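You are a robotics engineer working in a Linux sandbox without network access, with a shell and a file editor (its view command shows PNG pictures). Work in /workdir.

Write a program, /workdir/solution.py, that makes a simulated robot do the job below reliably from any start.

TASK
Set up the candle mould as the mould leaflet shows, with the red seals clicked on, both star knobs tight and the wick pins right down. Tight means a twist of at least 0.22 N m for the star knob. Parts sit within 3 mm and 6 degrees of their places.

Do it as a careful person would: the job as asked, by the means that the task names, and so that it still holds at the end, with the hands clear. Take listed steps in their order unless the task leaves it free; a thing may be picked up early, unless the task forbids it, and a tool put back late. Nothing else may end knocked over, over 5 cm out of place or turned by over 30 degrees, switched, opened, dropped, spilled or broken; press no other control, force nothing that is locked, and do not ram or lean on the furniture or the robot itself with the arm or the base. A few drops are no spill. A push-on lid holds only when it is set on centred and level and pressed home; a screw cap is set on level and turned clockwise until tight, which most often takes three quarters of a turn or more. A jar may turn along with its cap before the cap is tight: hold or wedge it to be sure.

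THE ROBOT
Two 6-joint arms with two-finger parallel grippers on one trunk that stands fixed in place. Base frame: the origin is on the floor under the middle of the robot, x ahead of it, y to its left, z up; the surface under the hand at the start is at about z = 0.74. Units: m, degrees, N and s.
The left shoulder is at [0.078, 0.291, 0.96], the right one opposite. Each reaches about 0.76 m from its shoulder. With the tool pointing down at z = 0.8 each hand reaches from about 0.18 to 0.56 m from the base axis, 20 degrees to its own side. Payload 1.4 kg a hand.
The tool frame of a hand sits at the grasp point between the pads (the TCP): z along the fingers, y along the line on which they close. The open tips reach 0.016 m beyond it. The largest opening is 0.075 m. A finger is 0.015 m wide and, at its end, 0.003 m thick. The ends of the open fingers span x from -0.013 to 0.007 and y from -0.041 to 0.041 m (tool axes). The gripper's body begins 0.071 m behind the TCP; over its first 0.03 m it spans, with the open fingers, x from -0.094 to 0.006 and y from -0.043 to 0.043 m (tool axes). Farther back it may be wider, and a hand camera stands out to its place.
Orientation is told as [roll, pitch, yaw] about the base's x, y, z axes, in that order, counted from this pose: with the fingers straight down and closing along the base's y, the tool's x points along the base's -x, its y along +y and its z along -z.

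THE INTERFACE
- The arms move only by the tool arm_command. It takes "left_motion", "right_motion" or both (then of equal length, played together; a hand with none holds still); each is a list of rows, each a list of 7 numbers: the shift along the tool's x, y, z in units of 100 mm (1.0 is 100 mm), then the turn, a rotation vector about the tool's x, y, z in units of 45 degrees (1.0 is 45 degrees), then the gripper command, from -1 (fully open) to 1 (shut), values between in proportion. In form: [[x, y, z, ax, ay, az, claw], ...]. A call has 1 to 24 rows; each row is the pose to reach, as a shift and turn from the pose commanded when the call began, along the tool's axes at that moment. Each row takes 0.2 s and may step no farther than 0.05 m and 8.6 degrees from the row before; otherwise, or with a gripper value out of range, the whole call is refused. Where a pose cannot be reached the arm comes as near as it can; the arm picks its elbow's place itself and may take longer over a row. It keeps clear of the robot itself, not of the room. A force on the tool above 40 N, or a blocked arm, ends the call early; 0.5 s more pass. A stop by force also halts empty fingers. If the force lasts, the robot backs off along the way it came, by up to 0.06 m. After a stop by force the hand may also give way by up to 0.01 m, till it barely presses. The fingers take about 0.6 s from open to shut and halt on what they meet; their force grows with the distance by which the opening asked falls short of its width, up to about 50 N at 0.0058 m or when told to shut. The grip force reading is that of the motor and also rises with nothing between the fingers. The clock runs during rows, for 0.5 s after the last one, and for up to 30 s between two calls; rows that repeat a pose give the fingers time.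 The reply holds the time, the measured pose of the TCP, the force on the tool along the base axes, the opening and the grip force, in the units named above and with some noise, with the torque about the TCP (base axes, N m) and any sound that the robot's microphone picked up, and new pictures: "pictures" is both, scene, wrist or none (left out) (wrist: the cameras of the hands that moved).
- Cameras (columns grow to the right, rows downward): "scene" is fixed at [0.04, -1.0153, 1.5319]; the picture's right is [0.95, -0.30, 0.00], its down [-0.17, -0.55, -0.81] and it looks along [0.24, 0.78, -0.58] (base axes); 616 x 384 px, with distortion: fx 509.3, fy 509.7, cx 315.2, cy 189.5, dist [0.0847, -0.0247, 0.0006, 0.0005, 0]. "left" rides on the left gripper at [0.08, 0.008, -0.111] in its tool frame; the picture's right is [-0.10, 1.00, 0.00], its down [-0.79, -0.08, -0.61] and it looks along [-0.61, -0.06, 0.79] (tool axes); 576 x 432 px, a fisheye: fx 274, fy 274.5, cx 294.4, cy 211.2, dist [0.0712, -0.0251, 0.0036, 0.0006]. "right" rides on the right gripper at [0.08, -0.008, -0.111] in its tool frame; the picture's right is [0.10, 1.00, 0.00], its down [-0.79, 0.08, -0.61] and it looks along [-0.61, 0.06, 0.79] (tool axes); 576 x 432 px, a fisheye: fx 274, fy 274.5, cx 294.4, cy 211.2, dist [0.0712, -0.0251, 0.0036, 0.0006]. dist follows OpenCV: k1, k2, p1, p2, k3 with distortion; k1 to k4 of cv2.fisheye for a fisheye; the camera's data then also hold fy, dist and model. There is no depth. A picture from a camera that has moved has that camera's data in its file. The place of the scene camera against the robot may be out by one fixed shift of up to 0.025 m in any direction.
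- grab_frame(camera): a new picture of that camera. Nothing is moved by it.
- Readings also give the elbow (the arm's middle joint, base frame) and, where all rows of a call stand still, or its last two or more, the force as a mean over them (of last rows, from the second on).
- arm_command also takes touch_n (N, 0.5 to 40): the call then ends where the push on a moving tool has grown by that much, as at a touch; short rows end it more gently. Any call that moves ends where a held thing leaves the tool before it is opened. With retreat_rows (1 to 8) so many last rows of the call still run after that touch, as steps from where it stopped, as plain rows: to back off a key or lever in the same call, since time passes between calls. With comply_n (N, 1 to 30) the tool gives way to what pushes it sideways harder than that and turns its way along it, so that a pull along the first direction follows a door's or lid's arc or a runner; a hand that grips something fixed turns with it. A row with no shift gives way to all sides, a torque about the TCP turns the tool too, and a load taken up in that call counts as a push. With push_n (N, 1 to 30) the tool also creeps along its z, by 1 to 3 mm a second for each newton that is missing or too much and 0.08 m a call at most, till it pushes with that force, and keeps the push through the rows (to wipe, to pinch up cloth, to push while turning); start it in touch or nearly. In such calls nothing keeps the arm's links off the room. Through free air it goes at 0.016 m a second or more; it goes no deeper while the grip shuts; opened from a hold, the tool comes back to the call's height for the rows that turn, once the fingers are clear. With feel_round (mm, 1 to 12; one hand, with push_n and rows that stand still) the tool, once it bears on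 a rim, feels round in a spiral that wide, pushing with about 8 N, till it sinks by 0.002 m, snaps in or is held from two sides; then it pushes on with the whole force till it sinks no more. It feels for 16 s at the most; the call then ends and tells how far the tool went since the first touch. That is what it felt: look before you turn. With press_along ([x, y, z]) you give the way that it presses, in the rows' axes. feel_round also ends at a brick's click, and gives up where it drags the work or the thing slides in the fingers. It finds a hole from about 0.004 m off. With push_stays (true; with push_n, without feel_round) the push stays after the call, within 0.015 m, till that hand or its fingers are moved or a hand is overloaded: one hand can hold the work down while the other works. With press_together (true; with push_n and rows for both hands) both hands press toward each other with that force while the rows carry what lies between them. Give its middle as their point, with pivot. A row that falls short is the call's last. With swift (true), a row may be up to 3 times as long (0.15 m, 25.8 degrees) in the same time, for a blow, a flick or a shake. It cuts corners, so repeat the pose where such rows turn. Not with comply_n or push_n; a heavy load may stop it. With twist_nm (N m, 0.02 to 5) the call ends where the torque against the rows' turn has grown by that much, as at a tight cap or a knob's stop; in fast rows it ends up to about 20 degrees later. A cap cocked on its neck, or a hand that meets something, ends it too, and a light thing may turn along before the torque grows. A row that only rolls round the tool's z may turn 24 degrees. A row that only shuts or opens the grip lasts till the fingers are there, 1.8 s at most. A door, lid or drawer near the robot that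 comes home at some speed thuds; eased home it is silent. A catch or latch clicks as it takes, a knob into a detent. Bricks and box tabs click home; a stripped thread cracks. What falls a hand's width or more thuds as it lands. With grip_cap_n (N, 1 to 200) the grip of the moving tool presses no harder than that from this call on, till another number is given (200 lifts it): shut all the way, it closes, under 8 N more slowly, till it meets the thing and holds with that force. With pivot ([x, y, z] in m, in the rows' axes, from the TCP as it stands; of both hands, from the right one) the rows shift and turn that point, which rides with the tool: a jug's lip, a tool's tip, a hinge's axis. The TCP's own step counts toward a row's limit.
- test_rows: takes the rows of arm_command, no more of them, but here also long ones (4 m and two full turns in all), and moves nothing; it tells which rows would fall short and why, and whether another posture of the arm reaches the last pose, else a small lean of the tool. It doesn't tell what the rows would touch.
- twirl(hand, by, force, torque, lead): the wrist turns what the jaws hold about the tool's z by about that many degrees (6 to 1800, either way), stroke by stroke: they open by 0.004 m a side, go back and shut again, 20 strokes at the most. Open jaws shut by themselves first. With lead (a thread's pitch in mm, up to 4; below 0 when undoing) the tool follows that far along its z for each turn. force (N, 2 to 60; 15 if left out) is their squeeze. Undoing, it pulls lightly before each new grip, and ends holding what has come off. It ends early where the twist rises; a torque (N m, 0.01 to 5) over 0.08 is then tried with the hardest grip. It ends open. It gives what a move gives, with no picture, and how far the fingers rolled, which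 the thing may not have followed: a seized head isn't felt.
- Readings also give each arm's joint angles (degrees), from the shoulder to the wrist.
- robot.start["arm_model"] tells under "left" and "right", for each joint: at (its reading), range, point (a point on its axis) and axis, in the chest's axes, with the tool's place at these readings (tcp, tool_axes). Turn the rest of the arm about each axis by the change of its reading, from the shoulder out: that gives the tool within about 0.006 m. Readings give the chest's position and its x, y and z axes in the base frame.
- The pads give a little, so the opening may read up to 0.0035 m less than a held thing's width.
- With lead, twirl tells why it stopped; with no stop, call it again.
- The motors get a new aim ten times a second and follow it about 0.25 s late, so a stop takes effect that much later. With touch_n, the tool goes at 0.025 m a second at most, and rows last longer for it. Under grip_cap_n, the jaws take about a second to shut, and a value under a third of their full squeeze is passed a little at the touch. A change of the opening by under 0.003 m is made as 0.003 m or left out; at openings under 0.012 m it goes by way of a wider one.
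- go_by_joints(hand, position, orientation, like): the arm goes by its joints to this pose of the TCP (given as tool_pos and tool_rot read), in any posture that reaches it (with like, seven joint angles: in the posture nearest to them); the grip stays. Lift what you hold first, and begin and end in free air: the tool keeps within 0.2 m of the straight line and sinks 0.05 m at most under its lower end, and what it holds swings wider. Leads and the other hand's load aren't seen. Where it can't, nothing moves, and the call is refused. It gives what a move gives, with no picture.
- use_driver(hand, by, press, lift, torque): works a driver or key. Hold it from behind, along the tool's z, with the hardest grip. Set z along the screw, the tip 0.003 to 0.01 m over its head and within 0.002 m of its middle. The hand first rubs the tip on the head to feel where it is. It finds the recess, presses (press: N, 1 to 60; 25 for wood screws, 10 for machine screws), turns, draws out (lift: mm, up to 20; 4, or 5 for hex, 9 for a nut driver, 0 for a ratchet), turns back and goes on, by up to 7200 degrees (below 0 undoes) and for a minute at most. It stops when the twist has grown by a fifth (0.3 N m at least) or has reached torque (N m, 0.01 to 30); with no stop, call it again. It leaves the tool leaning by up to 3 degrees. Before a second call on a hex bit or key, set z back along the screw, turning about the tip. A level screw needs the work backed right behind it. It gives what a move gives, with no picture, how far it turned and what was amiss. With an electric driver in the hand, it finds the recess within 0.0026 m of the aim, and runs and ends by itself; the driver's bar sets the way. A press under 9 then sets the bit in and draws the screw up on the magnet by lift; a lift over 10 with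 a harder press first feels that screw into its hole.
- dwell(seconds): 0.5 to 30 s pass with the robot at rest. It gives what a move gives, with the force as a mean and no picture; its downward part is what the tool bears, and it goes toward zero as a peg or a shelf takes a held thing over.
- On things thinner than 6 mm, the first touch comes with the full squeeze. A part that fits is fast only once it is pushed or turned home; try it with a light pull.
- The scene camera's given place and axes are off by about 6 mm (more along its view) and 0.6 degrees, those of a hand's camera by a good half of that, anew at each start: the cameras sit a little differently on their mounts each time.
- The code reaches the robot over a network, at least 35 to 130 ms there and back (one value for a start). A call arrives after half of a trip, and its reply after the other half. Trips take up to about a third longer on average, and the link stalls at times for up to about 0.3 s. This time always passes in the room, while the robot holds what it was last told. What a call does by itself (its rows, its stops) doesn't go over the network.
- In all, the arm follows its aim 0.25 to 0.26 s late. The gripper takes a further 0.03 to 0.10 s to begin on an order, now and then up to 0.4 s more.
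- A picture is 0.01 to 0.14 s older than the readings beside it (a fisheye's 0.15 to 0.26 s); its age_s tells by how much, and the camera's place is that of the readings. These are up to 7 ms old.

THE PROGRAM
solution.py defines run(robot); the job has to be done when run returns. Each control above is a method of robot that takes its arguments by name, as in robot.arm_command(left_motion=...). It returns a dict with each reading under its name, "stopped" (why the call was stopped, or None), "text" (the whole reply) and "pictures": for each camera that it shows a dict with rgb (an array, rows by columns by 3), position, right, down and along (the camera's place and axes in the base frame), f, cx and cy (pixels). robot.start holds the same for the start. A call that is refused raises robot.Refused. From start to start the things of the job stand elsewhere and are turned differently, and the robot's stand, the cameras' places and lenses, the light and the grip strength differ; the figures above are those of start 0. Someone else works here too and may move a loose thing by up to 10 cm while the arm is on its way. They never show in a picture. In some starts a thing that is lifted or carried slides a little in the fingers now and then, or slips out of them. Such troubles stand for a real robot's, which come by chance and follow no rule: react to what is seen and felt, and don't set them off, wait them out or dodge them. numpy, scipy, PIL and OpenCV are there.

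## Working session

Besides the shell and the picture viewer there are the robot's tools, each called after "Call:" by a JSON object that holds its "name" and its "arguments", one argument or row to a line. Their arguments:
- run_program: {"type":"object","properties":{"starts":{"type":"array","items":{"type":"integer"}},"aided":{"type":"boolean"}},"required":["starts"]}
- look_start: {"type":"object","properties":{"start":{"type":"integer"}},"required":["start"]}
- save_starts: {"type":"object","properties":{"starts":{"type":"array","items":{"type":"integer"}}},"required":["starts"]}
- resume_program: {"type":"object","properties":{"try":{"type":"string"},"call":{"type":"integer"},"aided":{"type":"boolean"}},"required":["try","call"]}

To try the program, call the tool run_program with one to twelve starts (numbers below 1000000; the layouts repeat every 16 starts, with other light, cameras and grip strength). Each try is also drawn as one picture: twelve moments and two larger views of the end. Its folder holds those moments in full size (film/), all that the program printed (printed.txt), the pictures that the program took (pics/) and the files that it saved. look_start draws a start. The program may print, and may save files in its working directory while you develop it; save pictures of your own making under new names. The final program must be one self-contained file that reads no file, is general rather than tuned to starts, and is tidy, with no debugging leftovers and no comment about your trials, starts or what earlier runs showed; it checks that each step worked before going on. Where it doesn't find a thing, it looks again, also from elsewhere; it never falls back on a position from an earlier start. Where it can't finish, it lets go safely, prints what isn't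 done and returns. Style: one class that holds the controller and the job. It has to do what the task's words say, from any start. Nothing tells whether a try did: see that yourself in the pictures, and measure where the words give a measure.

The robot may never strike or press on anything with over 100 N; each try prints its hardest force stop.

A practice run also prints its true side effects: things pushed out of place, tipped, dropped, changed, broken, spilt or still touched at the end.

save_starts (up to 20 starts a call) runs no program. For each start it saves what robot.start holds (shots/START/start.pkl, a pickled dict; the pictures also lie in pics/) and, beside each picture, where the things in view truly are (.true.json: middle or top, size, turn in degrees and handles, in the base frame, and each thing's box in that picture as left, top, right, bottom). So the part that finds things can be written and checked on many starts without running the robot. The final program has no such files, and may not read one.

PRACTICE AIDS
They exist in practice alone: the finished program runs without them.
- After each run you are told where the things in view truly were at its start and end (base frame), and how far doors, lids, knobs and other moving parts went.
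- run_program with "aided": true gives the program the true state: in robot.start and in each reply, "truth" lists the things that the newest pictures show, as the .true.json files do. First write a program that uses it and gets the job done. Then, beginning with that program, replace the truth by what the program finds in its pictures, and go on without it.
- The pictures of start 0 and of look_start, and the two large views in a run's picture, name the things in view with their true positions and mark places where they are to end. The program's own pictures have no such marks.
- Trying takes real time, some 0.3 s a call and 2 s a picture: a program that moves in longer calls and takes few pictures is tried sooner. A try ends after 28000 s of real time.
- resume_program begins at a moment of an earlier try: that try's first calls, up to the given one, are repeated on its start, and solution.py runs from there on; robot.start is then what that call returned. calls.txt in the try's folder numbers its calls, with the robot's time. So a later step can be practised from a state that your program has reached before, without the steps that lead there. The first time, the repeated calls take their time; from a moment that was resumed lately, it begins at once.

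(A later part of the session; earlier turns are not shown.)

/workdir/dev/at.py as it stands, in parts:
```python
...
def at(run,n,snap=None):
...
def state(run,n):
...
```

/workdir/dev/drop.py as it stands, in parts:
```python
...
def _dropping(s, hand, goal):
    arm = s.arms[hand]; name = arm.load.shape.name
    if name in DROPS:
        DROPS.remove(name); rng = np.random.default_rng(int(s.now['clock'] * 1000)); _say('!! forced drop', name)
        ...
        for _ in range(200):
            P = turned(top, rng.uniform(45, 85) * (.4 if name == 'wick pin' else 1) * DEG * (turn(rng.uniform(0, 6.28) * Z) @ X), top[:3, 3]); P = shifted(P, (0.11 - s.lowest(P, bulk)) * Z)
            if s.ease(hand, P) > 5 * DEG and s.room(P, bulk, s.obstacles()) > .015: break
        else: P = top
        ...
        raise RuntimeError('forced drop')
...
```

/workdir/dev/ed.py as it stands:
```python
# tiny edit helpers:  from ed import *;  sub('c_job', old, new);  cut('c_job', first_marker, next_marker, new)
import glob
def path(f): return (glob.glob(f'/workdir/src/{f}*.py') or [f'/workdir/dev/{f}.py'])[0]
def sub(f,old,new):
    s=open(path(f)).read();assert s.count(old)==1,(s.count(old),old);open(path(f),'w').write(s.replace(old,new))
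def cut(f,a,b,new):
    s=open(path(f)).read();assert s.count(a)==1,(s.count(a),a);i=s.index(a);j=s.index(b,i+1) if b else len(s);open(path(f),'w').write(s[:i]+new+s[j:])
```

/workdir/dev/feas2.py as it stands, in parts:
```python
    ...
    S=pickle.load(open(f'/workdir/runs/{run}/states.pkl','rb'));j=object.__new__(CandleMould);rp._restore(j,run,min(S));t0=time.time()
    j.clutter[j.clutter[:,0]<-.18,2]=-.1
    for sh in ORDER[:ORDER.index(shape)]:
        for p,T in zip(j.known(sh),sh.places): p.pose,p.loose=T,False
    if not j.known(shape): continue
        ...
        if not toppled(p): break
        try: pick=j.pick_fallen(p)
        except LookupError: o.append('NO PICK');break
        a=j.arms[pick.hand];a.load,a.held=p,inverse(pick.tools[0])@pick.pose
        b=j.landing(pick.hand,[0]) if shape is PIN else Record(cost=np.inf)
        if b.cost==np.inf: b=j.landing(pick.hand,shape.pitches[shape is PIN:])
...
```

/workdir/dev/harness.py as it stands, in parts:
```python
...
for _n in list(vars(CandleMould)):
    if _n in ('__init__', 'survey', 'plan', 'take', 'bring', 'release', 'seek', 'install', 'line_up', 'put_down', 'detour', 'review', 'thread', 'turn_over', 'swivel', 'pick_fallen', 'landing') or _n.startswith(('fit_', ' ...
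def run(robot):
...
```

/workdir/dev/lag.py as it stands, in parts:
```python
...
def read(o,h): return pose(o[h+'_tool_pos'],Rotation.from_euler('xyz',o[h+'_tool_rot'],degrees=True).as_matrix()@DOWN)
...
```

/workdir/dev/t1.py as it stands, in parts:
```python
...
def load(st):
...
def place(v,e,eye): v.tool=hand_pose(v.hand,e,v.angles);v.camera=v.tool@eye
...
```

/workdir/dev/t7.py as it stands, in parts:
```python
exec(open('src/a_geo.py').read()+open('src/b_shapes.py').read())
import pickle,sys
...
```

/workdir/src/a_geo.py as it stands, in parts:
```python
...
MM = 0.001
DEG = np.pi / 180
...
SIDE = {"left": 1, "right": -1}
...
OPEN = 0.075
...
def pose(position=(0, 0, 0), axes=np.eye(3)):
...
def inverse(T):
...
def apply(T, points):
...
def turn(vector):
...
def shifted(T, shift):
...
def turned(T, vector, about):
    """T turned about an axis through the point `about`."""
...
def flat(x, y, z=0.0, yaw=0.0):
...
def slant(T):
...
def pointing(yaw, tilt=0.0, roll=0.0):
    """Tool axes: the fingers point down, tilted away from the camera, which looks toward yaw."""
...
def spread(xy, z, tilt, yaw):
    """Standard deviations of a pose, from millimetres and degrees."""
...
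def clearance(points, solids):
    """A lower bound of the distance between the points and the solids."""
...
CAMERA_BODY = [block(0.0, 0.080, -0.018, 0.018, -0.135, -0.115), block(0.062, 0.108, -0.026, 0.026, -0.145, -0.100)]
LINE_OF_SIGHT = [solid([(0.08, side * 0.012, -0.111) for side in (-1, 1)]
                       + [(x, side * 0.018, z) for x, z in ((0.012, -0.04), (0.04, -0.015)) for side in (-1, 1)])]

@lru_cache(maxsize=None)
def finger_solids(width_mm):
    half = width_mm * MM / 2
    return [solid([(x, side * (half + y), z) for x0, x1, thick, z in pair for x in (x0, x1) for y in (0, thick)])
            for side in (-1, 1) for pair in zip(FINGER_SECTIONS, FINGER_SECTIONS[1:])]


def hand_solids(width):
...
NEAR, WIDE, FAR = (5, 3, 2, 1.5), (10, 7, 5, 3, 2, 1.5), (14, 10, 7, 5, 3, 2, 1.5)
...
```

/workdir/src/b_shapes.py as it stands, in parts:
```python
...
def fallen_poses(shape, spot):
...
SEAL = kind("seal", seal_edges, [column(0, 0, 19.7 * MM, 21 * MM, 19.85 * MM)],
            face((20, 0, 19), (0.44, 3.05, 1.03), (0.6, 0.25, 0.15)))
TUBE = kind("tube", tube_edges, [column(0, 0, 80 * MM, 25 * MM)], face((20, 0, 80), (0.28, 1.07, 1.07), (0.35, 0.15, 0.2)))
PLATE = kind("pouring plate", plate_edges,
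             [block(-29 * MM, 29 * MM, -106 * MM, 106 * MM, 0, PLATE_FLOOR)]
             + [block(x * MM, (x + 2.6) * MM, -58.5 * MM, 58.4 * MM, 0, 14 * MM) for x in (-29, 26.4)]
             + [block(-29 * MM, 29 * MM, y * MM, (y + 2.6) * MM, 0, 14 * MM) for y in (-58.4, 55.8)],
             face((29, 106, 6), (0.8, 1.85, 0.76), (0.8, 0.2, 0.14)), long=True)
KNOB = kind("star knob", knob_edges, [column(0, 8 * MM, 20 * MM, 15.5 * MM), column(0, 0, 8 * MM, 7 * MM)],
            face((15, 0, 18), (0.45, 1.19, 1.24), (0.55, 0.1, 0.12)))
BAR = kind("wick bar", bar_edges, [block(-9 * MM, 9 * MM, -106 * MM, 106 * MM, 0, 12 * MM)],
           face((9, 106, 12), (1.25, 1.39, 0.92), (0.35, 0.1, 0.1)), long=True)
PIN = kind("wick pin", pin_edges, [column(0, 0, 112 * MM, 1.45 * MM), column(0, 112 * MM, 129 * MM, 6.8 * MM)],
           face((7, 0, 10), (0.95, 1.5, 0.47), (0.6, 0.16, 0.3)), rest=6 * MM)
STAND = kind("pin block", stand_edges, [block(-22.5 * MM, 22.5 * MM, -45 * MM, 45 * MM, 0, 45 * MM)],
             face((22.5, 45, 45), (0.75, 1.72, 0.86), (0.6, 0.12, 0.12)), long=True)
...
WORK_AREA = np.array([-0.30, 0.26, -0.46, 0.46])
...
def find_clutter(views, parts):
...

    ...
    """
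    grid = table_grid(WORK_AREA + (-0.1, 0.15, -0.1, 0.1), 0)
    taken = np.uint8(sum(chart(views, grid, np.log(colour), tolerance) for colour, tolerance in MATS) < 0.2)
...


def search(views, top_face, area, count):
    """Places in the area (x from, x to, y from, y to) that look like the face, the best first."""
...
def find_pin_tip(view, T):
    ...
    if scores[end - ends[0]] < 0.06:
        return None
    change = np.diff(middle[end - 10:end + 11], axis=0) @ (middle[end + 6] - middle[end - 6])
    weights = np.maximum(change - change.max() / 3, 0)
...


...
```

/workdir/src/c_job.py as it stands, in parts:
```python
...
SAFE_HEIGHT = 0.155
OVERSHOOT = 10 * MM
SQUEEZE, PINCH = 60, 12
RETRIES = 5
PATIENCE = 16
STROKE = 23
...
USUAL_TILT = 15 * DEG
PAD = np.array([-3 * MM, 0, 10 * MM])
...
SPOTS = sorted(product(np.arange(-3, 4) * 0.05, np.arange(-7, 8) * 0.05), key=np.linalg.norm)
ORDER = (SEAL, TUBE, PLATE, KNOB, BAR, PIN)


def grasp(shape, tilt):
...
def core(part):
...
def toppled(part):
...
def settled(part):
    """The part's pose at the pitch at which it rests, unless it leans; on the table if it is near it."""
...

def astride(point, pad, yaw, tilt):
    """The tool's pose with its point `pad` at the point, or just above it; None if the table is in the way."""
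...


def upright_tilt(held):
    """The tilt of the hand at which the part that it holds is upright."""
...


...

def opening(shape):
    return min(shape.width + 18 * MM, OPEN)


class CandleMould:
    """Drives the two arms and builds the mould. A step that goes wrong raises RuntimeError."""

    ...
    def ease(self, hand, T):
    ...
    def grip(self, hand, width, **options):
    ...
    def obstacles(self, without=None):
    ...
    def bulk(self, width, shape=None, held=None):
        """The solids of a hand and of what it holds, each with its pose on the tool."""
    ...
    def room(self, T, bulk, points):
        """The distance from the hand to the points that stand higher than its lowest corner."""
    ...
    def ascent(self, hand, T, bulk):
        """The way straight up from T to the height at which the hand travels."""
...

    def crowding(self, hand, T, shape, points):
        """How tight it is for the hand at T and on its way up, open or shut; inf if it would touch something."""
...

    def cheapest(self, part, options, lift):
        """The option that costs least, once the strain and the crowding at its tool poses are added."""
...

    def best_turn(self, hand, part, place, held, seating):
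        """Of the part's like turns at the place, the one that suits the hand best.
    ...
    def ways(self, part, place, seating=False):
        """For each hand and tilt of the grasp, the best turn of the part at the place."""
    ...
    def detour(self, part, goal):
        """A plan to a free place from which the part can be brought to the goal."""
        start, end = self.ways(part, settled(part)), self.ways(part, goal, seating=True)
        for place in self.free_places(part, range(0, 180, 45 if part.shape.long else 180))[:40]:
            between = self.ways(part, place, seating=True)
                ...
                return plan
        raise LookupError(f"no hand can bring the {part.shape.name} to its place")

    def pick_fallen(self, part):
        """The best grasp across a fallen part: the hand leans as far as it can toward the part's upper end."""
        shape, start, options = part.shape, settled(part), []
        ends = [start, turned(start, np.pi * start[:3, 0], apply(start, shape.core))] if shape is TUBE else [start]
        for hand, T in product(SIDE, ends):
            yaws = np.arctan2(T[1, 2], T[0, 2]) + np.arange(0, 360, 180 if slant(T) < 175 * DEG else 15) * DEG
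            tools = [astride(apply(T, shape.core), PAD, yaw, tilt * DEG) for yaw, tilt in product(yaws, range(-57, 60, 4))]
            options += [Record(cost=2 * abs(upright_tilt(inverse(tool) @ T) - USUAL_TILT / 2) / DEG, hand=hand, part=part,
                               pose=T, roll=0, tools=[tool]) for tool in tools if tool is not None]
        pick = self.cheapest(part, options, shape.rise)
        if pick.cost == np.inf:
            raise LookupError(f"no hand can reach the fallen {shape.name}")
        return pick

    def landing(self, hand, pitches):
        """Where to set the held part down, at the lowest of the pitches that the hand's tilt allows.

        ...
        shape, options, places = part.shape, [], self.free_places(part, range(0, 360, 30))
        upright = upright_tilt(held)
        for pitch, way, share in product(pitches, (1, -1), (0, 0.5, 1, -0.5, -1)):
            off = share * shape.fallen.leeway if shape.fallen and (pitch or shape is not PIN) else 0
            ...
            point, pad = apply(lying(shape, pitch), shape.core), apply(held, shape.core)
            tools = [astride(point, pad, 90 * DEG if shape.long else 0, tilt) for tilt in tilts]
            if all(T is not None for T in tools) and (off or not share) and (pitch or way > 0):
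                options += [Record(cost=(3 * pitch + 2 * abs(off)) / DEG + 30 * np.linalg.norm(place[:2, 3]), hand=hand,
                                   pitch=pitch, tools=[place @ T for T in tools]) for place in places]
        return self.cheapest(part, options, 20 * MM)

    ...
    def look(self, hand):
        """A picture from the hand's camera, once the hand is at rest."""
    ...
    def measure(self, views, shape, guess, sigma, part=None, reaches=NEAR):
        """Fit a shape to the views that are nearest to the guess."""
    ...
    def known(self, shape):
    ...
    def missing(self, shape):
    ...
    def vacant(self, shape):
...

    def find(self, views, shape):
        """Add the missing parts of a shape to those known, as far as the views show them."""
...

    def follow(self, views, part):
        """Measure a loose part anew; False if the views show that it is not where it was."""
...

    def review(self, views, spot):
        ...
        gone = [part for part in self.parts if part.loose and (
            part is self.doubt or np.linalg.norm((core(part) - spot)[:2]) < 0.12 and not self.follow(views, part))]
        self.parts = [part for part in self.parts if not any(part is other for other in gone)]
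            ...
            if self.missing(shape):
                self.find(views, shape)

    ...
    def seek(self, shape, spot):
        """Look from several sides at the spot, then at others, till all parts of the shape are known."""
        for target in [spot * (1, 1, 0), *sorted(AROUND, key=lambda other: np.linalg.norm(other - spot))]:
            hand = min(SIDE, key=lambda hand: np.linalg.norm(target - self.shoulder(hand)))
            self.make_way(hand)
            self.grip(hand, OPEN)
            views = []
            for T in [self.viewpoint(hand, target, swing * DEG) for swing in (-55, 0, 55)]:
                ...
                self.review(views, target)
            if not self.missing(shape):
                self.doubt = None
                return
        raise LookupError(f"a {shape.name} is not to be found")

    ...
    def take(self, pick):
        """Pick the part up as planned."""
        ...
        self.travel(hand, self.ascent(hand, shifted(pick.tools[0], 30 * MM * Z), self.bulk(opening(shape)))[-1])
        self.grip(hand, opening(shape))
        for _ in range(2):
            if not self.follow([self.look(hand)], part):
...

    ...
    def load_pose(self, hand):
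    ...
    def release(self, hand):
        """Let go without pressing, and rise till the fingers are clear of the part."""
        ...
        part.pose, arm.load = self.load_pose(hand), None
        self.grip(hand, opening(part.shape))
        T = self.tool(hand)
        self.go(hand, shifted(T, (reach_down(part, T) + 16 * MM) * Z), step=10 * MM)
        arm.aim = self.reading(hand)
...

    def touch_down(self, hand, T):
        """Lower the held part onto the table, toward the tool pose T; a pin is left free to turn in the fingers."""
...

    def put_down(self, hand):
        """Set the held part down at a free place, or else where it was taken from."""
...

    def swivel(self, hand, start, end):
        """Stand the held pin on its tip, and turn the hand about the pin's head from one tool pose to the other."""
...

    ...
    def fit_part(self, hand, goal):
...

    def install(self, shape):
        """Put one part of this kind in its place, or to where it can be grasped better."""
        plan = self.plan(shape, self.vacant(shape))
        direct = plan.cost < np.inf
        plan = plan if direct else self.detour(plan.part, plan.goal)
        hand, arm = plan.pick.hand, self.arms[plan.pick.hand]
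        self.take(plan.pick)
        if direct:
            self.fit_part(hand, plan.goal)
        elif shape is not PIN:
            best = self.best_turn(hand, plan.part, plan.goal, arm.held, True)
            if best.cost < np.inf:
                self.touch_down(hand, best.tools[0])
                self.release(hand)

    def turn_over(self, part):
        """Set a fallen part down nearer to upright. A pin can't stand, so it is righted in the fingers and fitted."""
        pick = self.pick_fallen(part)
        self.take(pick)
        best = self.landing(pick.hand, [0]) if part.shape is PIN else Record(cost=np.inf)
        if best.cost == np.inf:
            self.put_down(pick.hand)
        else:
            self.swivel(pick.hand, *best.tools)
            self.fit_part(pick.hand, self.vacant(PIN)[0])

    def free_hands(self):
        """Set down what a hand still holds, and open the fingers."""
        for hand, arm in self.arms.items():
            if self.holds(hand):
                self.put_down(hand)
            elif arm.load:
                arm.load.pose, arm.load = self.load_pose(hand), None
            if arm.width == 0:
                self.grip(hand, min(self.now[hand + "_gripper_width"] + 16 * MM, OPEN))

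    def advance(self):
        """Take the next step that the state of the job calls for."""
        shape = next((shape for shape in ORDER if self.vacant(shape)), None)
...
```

View /workdir/v/a.png

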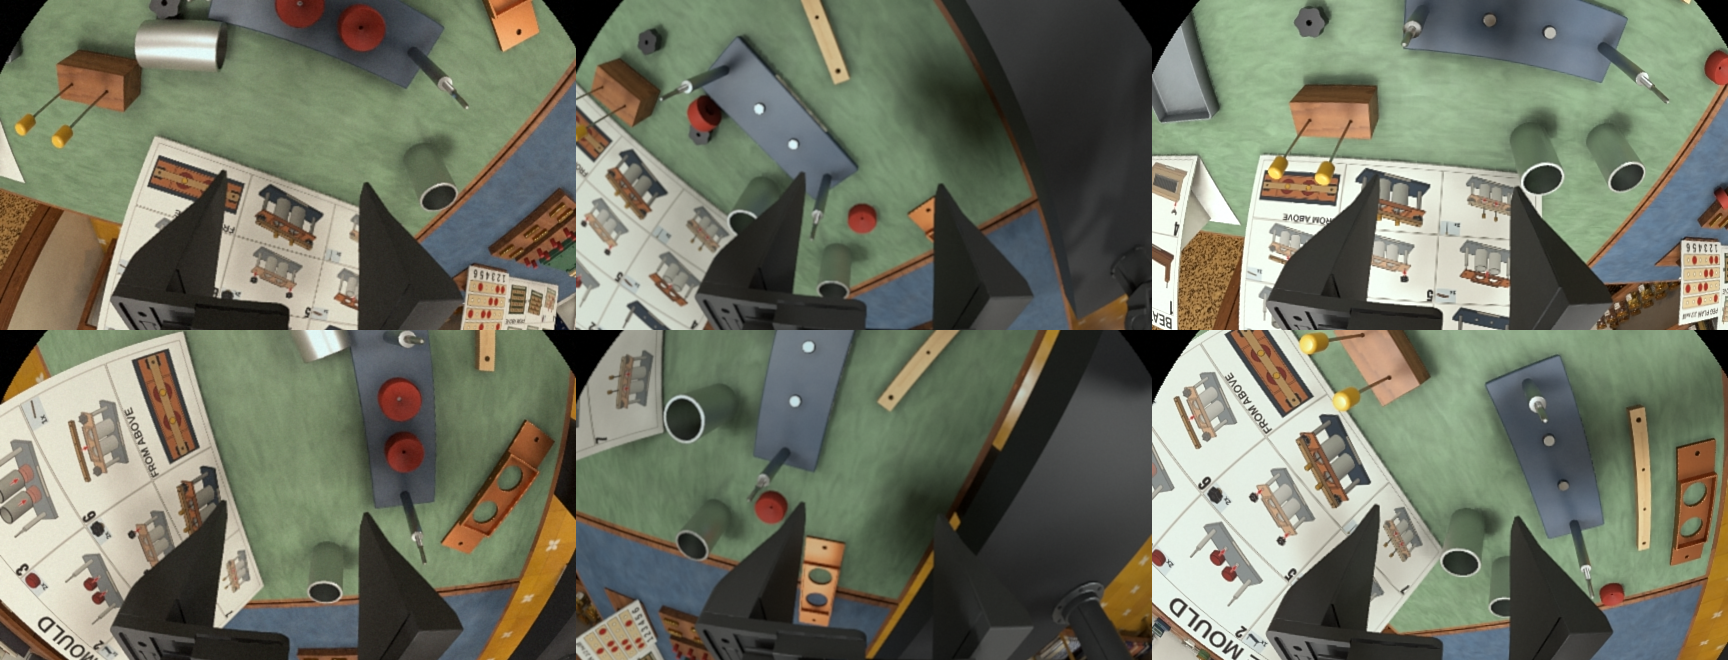

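```bash
cd /workdir && grep "^   plan found" runs/026_start37/log.txt | tail -2; cat > /tmp/t3.py <<'EOF'
import sys;sys.path.insert(0,'/workdir/dev')
from at import *
for run,shape in (('026_start37',TUBE),('026_start40',SEAL)):
    j,L=state(run,len(rp._pk.load(open(f'/workdir/runs/{run}/log.pkl','rb')))-1)
    p=[p for p in j.known(shape) if toppled(p)][0];T=settled(p);print(run,core(p),[(q.shape.name,np.round(core(q)*1e3)) for q in j.parts if np.linalg.norm(core(q)-core(p))<.15])
    az=np.arctan2(T[1,2],T[0,2])
    for yaw in (az,az+np.pi):
        for tilt in (-20,0,20):
            tool=astride(apply(T,shape.core),PAD,yaw,tilt*DEG);bulk=j.bulk(opening(shape))+[(finger_solids(round(shape.width/MM)-4),np.eye(4))]
            r={q.shape.name+str(i):round(j.room(tool,bulk,apply(q.pose,q.shape.points))*1e3,1) for i,q in enumerate(j.parts) if q is not p}
            print(round(yaw/DEG),tilt,[round(j.ease(h,tool)/DEG) for h in SIDE],{k:float(v) for k,v in r.items() if v<8},round(j.room(tool,bulk,j.clutter)*1e3))
EOF
python3 /tmp/t3.py
```

```text
   plan found True [119 194 41] slant 0 az -156
   plan found True [68 -126 23] slant 90 az -80
026_start37 [ 0.07 -0.13  0.02] [('mould base', array([0., 0., 0.])), ('pin block', array([ 127., -227.,   -1.])), ('seal', array([  0., -30.,  23.])), ('star knob', array([ 107., -136.,   14.])), ('wick pin', array([ 128., -204.,  126.])), ('tube', array([  68., -126.,   23.]))]
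-80 -20 [-11, 24] {'pin block1': 0.2, 'star knob5': -1.5, 'wick pin8': 3.1, 'wick pin9': -11.5} 79
-80 0 [-3, 34] {'star knob5': -0.9, 'wick pin9': -6.5} 79
-80 20 [-3, 31] {'mould base0': 4.0, 'tube3': 1.6, 'star knob5': -0.4, 'wick pin9': 4.8} 79
100 -20 [-36, 28] {'mould base0': -5.7, 'star knob5': -0.4} 79
100 0 [-36, 21] {'mould base0': -5.7, 'star knob5': -0.9} 79
100 20 [-40, 12] {'mould base0': -2.4, 'star knob5': -1.1, 'wick pin8': -1.1} 79
026_start40 [ 0.06 -0.08  0.02] [('mould base', array([0., 0., 0.])), ('pin block', array([ 127., -193.,    1.])), ('seal', array([  0., -30.,  23.])), ('tube', array([97., 56., 41.])), ('star knob', array([  49., -200.,   14.])), ('star knob', array([ 86., -65.,  14.])), ('seal', array([ 61., -76.,  17.]))]
-10 -20 [-8, 10] {'mould base0': 7.8, 'pin block1': -1.2, 'star knob7': -1.6} 9
-10 0 [-3, 42] {'star knob7': -0.8} 35
-10 20 [-3, 44] {'mould base0': 7.6, 'star knob7': -0.1} 65
170 -20 [-17, -37] {'mould base0': -19.4, 'seal2': 0.5, 'star knob7': 0.3} 91
170 0 [-20, -41] {'mould base0': -18.2, 'star knob7': 0.4} 63
170 20 [-26, -47] {'mould base0': -7.5, 'star knob7': 0.4} 41
```

```bash
cd /workdir && cat > /tmp/e8.py <<'EOF'
import sys;sys.path.insert(0,'/workdir/dev')
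from ed import *
sub('a_geo','''@lru_cache(maxsize=None)
def hand_points(width):''','''@lru_cache(maxsize=None)
def hand_corners(width):
    return np.vstack([body.corners for body in hand_solids(width) + CAMERA_BODY])


@lru_cache(maxsize=None)
def hand_points(width):''')
cut('c_job','def astride(','def upright_tilt','''def astride(point, pad, axes, width):
    """The tool's pose with its point `pad` at the point, or just above it; None if the table is in the way."""
    T, corners = pose(point - axes @ pad, axes), hand_corners(width)
    lift = max(0, (0.8 * MM + 0.07 * np.abs(corners[:, 0]) - apply(T, corners)[:, 2]).max())
    return shifted(T, lift * Z) if lift < 4.5 * MM else None


''')
cut('c_job','def opening(','class CandleMould','''def opening(shape, narrow=False):
    return min(shape.width + (8 if narrow else 18) * MM, OPEN)


def distance(a, b):
    """The level distance between two points."""
    return np.linalg.norm((a - b)[..., :2], axis=-1)


''')
sub('c_job','PATIENCE = 16','PATIENCE = 30')
cut('c_job','    def crowding(','    def cheapest(','''    def elbow_room(self, hand, T, shape, points, narrow):
        """The least room that the hand has at T and on its way up, open or shut."""
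        bulk = self.bulk(opening(shape, narrow)) + [(finger_solids(round(shape.width / MM) - 4), np.eye(4))]
        path, points = [T, *self.ascent(hand, T, bulk)], points[np.abs(points - T[:3, 3])[:, :2].max(1) < 0.25]
        return -np.inf if any(P is None for P in path) else min(self.room(P, bulk, points) for P in path)

    def crowding(self, hand, T, shape, points):
        """How tight it is for the hand at T; inf if it would touch something, even when barely open."""
        room, needed = self.elbow_room(hand, T, shape, points, False), -1.5 * MM if self.arms[hand].load else CLEAR
        cost = max(0, 16 - room / MM) ** 2 / 5 + 15 * (clearance(apply(inverse(T), points), LINE_OF_SIGHT) < 0)
        if room > needed:
            return cost
        return cost + 40 if room > -6 * MM and self.elbow_room(hand, T, shape, points, True) > needed else np.inf

    def span(self, hand, T, part):
        """How far to open the fingers round the part, with the tool at T."""
        return opening(part.shape, self.elbow_room(hand, T, part.shape, self.obstacles(without=part), False) < CLEAR)

''')
sub('c_job','OVERSHOOT = 10 * MM\n','OVERSHOOT = 10 * MM\nCLEAR = 2.5 * MM\n')
sub('c_job','''        """A plan to a free place from which the part can be brought to the goal."""
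        start, end = self.ways(part, settled(part)), self.ways(part, goal, seating=True)
        for place in''','''        """A plan to a free place from which the part can be brought to the goal, if there is one."""
        start, end = self.ways(part, settled(part)), self.ways(part, goal, seating=True)
        if min(way.cost for way in start.values()) == np.inf:
            return None
        for place in''')
sub('c_job','''        raise LookupError(f"no hand can bring the {part.shape.name} to its place")
''','''        return None
''')
cut('c_job','    def pick_fallen(','    def landing(','''    def pick_fallen(self, part):
        """The best grasp across a fallen part; the nearer it is to the usual one, the less is left to turn."""
        shape, start, options = part.shape, settled(part), []
        level = turn(np.arctan2(start[1, 2], start[0, 2]) * Z) @ turn(slant(start) * Y)
        ends, alongs = ((0, np.pi), (0, -22 * MM, 22 * MM)) if shape is TUBE else ([0], [0])
        for end, along, back in product(ends, alongs, (0, 3.5 * MM)):
            T = turned(start, end * level[:, 1], apply(start, shape.core))
            for spin, tilt in product(range(0, 360, 15), range(-160, 161, 4)):
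                axes = level @ turn(end * Y) @ pointing(spin * DEG, tilt * DEG)
                tool = astride(apply(T, shape.core + along * Z), PAD + back * Z, axes, opening(shape))
                cost = 2 * abs(tilt - USUAL_TILT / 2 / DEG) + 50 * abs(axes[2, 1]) + (abs(along) + 5 * back) / MM
                options += [Record(cost=cost, hand=hand, part=part, pose=T, roll=0, tools=[tool])
                            for hand in SIDE if tool is not None]
        return self.cheapest(part, options, shape.rise)

''')
sub('c_job','''            tools = [astride(point, pad, 90 * DEG if shape.long else 0, tilt) for tilt in tilts]''',
'''            tools = [astride(point, pad, pointing(90 * DEG if shape.long else 0, tilt), 0) for tilt in tilts]''')
sub('c_job','''                options += [Record(cost=(3 * pitch + 2 * abs(off)) / DEG + 30 * np.linalg.norm(place[:2, 3]), hand=hand,
                                   pitch=pitch, tools=[place @ T for T in tools]) for place in places]
''','''                options += [Record(cost=(3 * pitch + 2 * abs(off)) / DEG + cost, hand=hand, pitch=pitch,
                                   tools=[place @ T for T in tools]) for place, cost in zip(places, costs)]
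''')
sub('c_job','''        upright = upright_tilt(held)
''','''        costs = [30 * np.linalg.norm(T[:2, 3]) + 25 * (distance(T[:3, 3], core(part)) < 0.15) for T in places]
        upright = upright_tilt(held)
''')
cut('c_job','    def find(self','    def follow(','''    def find(self, views, shape, area):
        """Add the missing parts of a shape to those known, as far as the views show them."""
        if shape is PIN:
            guesses = [stand.pose @ flat(0, y * MM, PIN.rest) for stand in self.known(STAND) for y in (-23.5, 23.5)]
        else:
            guesses = search(views, shape.face, area, 4)
        if shape is next((other for other in ORDER if self.vacant(other)), None):
            guesses += self.vacant(shape)
        fits = [self.measure(views, shape, guess, spread(4, 2, 0.3, 8)) for guess in guesses]
        if self.doubt and self.doubt.shape is shape:
            fits.append(self.measure(views, shape, self.doubt.pose, spread(4, 4, 5, 8), None, WIDE))
        if shape.fallen and self.oriented:
            taken = np.vstack([self.clutter, *map(core, self.known(shape))])
            spots = [spot for spot in search(views, shape.fallen.face, area, 16)
                     if distance(taken, spot[:3, 3]).min(initial=1) > 10 * MM]
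            fits += [self.measure(views, shape, guess, spread(5, 5, 4, 10), None, WIDE)
                     for spot in spots[:4] for guess in fallen_poses(shape, spot)]
        for found in sorted(fits, key=lambda found: (0.5 - found.score) * found.seen):
            new = Record(shape=shape, pose=found.pose, loose=True)
            apart = all(np.linalg.norm(core(part) - core(new)) > (28 if part.shape is shape is SEAL else 18) * MM
                        for part in self.parts if part.loose or part.shape is shape)
            refuted = sum(np.linalg.norm(spot - core(new)) < 12 * MM for spot in self.empty_spots)
            if self.missing(shape) and apart and found.score > 0.5 + 0.07 * refuted and found.seen > 40:
                self.parts.append(new)

''')
sub('c_job','np.linalg.norm((core(part) - spot)[:2]) < 0.12','distance(core(part), spot) < 0.15')
sub('c_job','self.find(views, shape)','self.find(views, shape, WORK_AREA + spot[1] * np.array([0, 0, 1, 1]))')
sub('c_job','''        """Look from several sides at the spot, then at others, till all parts of the shape are known."""
''','''        """Look from several sides at the spot, then at others, till all parts of the shape are known.

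        A part that turns up far from where the hand looks stays in doubt, for a closer look.
        """
        known = self.known(shape)
''')
sub('c_job','''            if not self.missing(shape):
                self.doubt = None
''','''            if not self.missing(shape):
                new = [part for part in self.known(shape) if not any(part is other for other in known)]
                self.doubt = next((part for part in new if distance(core(part), target) > 0.07), None)
''')
sub('c_job','''        self.grip(hand, opening(shape))
        for _ in range(2):''','''        self.grip(hand, self.span(hand, pick.tools[0], part))
        for _ in range(2):''')
sub('c_job','''        self.grip(hand, opening(part.shape))
        T = self.tool(hand)
''','''        self.grip(hand, self.span(hand, self.tool(hand), part))
        T = self.tool(hand)
''')
cut('c_job','    def install(','    def free_hands(','''    def install(self, shape):
        """Put one part of this kind in its place, or to where it can be grasped better."""
        plan = self.plan(shape, self.vacant(shape))
        if plan.cost < np.inf:
            self.take(plan.pick)
            self.fit_part(plan.pick.hand, plan.goal)
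        elif step := self.detour(plan.part, plan.goal):
            hand = step.pick.hand
            self.take(step.pick)
            best = self.best_turn(hand, step.part, step.goal, self.arms[hand].held, True)
            self.put_down(hand, best if shape is not PIN else None)
        else:
            self.make_room(plan.part)

    def turn_over(self, part):
        """Set a fallen part down nearer to upright. A pin can't stand, so it is righted in the fingers and fitted."""
        pick = self.pick_fallen(part)
        if pick.cost == np.inf:
            return self.make_room(part)
        self.take(pick)
        if part.shape is PIN and (best := self.landing(pick.hand, [0])).cost < np.inf:
            self.swivel(pick.hand, *best.tools)
            return self.fit_part(pick.hand, self.vacant(PIN)[0])
        return self.put_down(pick.hand)

    def make_room(self, part):
        """Move the nearest loose part away from one that no hand can get at."""
        others = [other for other in self.parts if other.loose and other is not part and other.shape.name in MOVABLE]
        gaps = [distance(apply(other.pose, other.shape.points), core(part)).min() for other in others]
        for other in [others[i] for i in np.argsort(gaps) if gaps[i] < 0.1]:
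            picks = [self.pick_fallen(other)] if toppled(other) else self.ways(other, settled(other)).values()
            pick = min(picks, key=lambda pick: pick.cost)
            if pick.cost < np.inf:
                self.take(pick)
                return self.put_down(pick.hand)
        raise LookupError(f"no hand can get at the {part.shape.name}")

''')
sub('c_job','ORDER = (SEAL, TUBE, PLATE, KNOB, BAR, PIN)\n','ORDER = (SEAL, TUBE, PLATE, KNOB, BAR, PIN)\nMOVABLE = [shape.name for shape in ORDER if shape is not PIN]\n')
cut('c_job','    def put_down(','    def swivel(','''    def put_down(self, hand, best=None):
        """Set the held part down: as planned, else at a free place, else where it was taken from."""
        arm = self.arms[hand]
        if best is None or best.cost == np.inf:
            best = self.landing(hand, PIN.pitches[1:] if arm.load.shape is PIN else arm.load.shape.pitches)
        self.touch_down(hand, best.tools[0] if best.cost < np.inf else arm.load.pose @ inverse(arm.held))
        self.release(hand)

''')
sub('c_job','arm.load.pose, arm.load = self.load_pose(hand), None','arm.load.pose, arm.load = flat(*self.tool(hand)[:2, 3]), None')
sub('b_shapes','WORK_AREA + (-0.1, 0.15, -0.1, 0.1)','WORK_AREA + (-0.1, 0.15, -0.2, 0.2)')
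sub('harness',"'pick_fallen', 'landing')): _wrap","'pick_fallen', 'landing', 'make_room')): _wrap") if 0 else None
s=open('/workdir/dev/harness.py').read().replace("'swivel', 'pick_fallen', 'landing')","'swivel', 'pick_fallen', 'landing', 'make_room')");open('/workdir/dev/harness.py','w').write(s)
sub('feas2','''        try: pick=j.pick_fallen(p)
        except LookupError: o.append('NO PICK');break
''','''        pick=j.pick_fallen(p)
        if pick.cost==np.inf:
            keep=j.parts;j.parts=[q for q in keep if q is p or not q.loose or q.shape.name not in MOVABLE];o.append('NO PICK' if j.pick_fallen(p).cost==np.inf else 'make room');break
''')
sub('feas2','''    j.clutter[j.clutter[:,0]<-.18,2]=-.1
''','''    j.clutter[j.clutter[:,0]<-.18,2]=-.1
    for a in j.arms.values(): a.load=None
''')
sub('feas2','''    o=[f''','''    if 1<slant(p.pose)<2 and shape is not PIN:
        step=np.cross(p.pose[:3,2],Z)*rng.choice([-2,2])*MM
        for _ in range(40):
            if clearance(apply(inverse(shifted(p.pose,step)),pts),shape.solids)<.5*MM or core(p)[0]<-.2: break
            p.pose=shifted(p.pose,step)
        c=core(p)
    o=[f''')
sub('drop',"rng.uniform(45, 85) * (.4 if name == 'wick pin' else 1)","rng.uniform(20, 45) * (.6 if name == 'wick pin' else 1)")
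sub('drop',"(0.11 - s.lowest","(0.10 - s.lowest")
EOF
python3 /tmp/e8.py; (timeout 570 python3 dev/feas2.py TUBE 1 > /tmp/f1.txt 2>&1 & timeout 570 python3 dev/feas2.py SEAL 1 > /tmp/f2.txt 2>&1; wait); cat /tmp/f1.txt /tmp/f2.txt | cut -c1-170
```

```text
start16 [150.  74.] 90 | l t39 c169 > t-44 0>0 [ -0. 200.] c8 8s
start17 [229. 193.] 90 | l t39 c131 > t-44 0>0 [-100.  150.] c7 5s
start18 [138. 109.] 90 | l t-42 c84 > t48 0>0 [-100.  -50.] c4 5s
start19 [85. 68.] 90 | r t33 c143 > t-47 9>0 [-100.  -50.] c23 7s
start20 [-62. -29.] 90 | l t50 c132 > t-40 0>0 [  0. 200.] c9 7s
start21 [220. 218.] 90 | l t48 c133 > t-40 0>0 [  0. 200.] c9 5s
start22 [74. 76.] 90 | r t-30 c120 > t51 9>0 [-100.   -0.] c23 5s
start23 [83.  9.] 90 | r t26 c161 > t-46 18>0 [-150. -300.] c47 8s
start24 [176. 221.] 90 | l t50 c96 > t-40 0>0 [-100.  100.] c8 5s
start25 [ 78. -28.] 90 | r t-18 c164 > t54 18>0 [  0. 200.] c43 9s
start26 [ 70. 130.] 90 | l t48 c115 > t-40 0>0 [-50. 250.] c10 5s
start27 [166. -19.] 90 | r t36 c162 > t-52 0>0 [150. 150.] c10 7s
start28 [166. 128.] 90 | l t48 c147 > t-40 0>0 [-50. 200.] c8 5s
start29 [-35. 135.] 90 | r t48 c113 > t-40 0>0 [-100. -100.] c6 6s
start30 [-201.  -22.] 90 | r t-42 c83 > t48 0>0 [100.   0.] c3 5s
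start31 [101. 123.] 90 | l t48 c111 > t-40 0>0 [  0. 250.] c10 5s
start16 [-112.  155.] 93 | l t-13 c164 > t-13 93>93 [ 50. 250.] c289 | l t-37 c103 > t38 18>0 [-100.  250.] c47 6s
start17 [-64. 104.] 180 | r t-36 c284 > t42 102>93 [-150. -350.] c312 | r t-41 c90 > t43 9>0 [-100.  100.] c22 7s
start18 [-77. 138.] 93 | r t45 c136 > t-30 18>0 [-100. -250.] c46 3s
start19 [106. 110.] 93 make room 6s
start20 [-43. 256.] 180 | l t-36 c275 > t42 102>93 [-50. 300.] c335 | l t-33 c109 > t42 18>0 [100. 250.] c44 5s
start21 [-134.  261.] 180 | l t-36 c276 > t42 102>93 [ 50. 300.] c309 | l t-41 c97 > t43 9>0 [-100.  300.] c30 5s
start22 [-96. 185.] 180 | l t-36 c276 > t42 102>93 [-100.  350.] c316 | l t-41 c92 > t43 9>0 [ 50. 200.] c25 6s
start23 [ 98. 296.] 180 | l t-36 c277 > t42 102>93 [-100.  250.] c308 | l t-33 c108 > t42 18>0 [100. 150.] c42 6s
start24 [-55. 130.] 93 | r t17 c171 > t17 93>93 [  -0. -250.] c287 | r t43 c131 > t-30 18>0 [-150. -250.] c45 7s
start25 [168. 128.] 93 | r t29 c204 > t33 93>93 [-50. 200.] c285 | l t-37 c117 > t47 9>0 [ 50. 350.] c29 5s
start26 [-62. 262.] 180 | l t-36 c275 > t42 102>93 [-100.  250.] c333 | l t-37 c104 > t38 18>0 [ 50. 250.] c44 6s
start27 [ 47. 146.] 93 | r t23 c300 > t27 93>93 [  50. -200.] c288 | r t-37 c101 > t38 18>0 [150.  -0.] c43 12s
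start28 [-11. 250.] 180 | l t-36 c275 > t42 102>93 [-150.  350.] c317 | l t-41 c90 > t43 9>0 [-50. 200.] c25 6s
start29 [ 53. 214.] 180 | l t-36 c276 > t33 111>93 [-150.  350.] c333 | l t-41 c91 > t43 9>0 [100. 150.] c24 6s
start30 [163. 137.] 93 | l t41 c135 > t-34 18>0 [  0. 300.] c47 3s
start31 [  9. 145.] 180 | l t44 c289 > t-34 102>93 [  0. 300.] c308 | r t41 c124 > t-34 18>0 [-100. -250.] c44 7s
```

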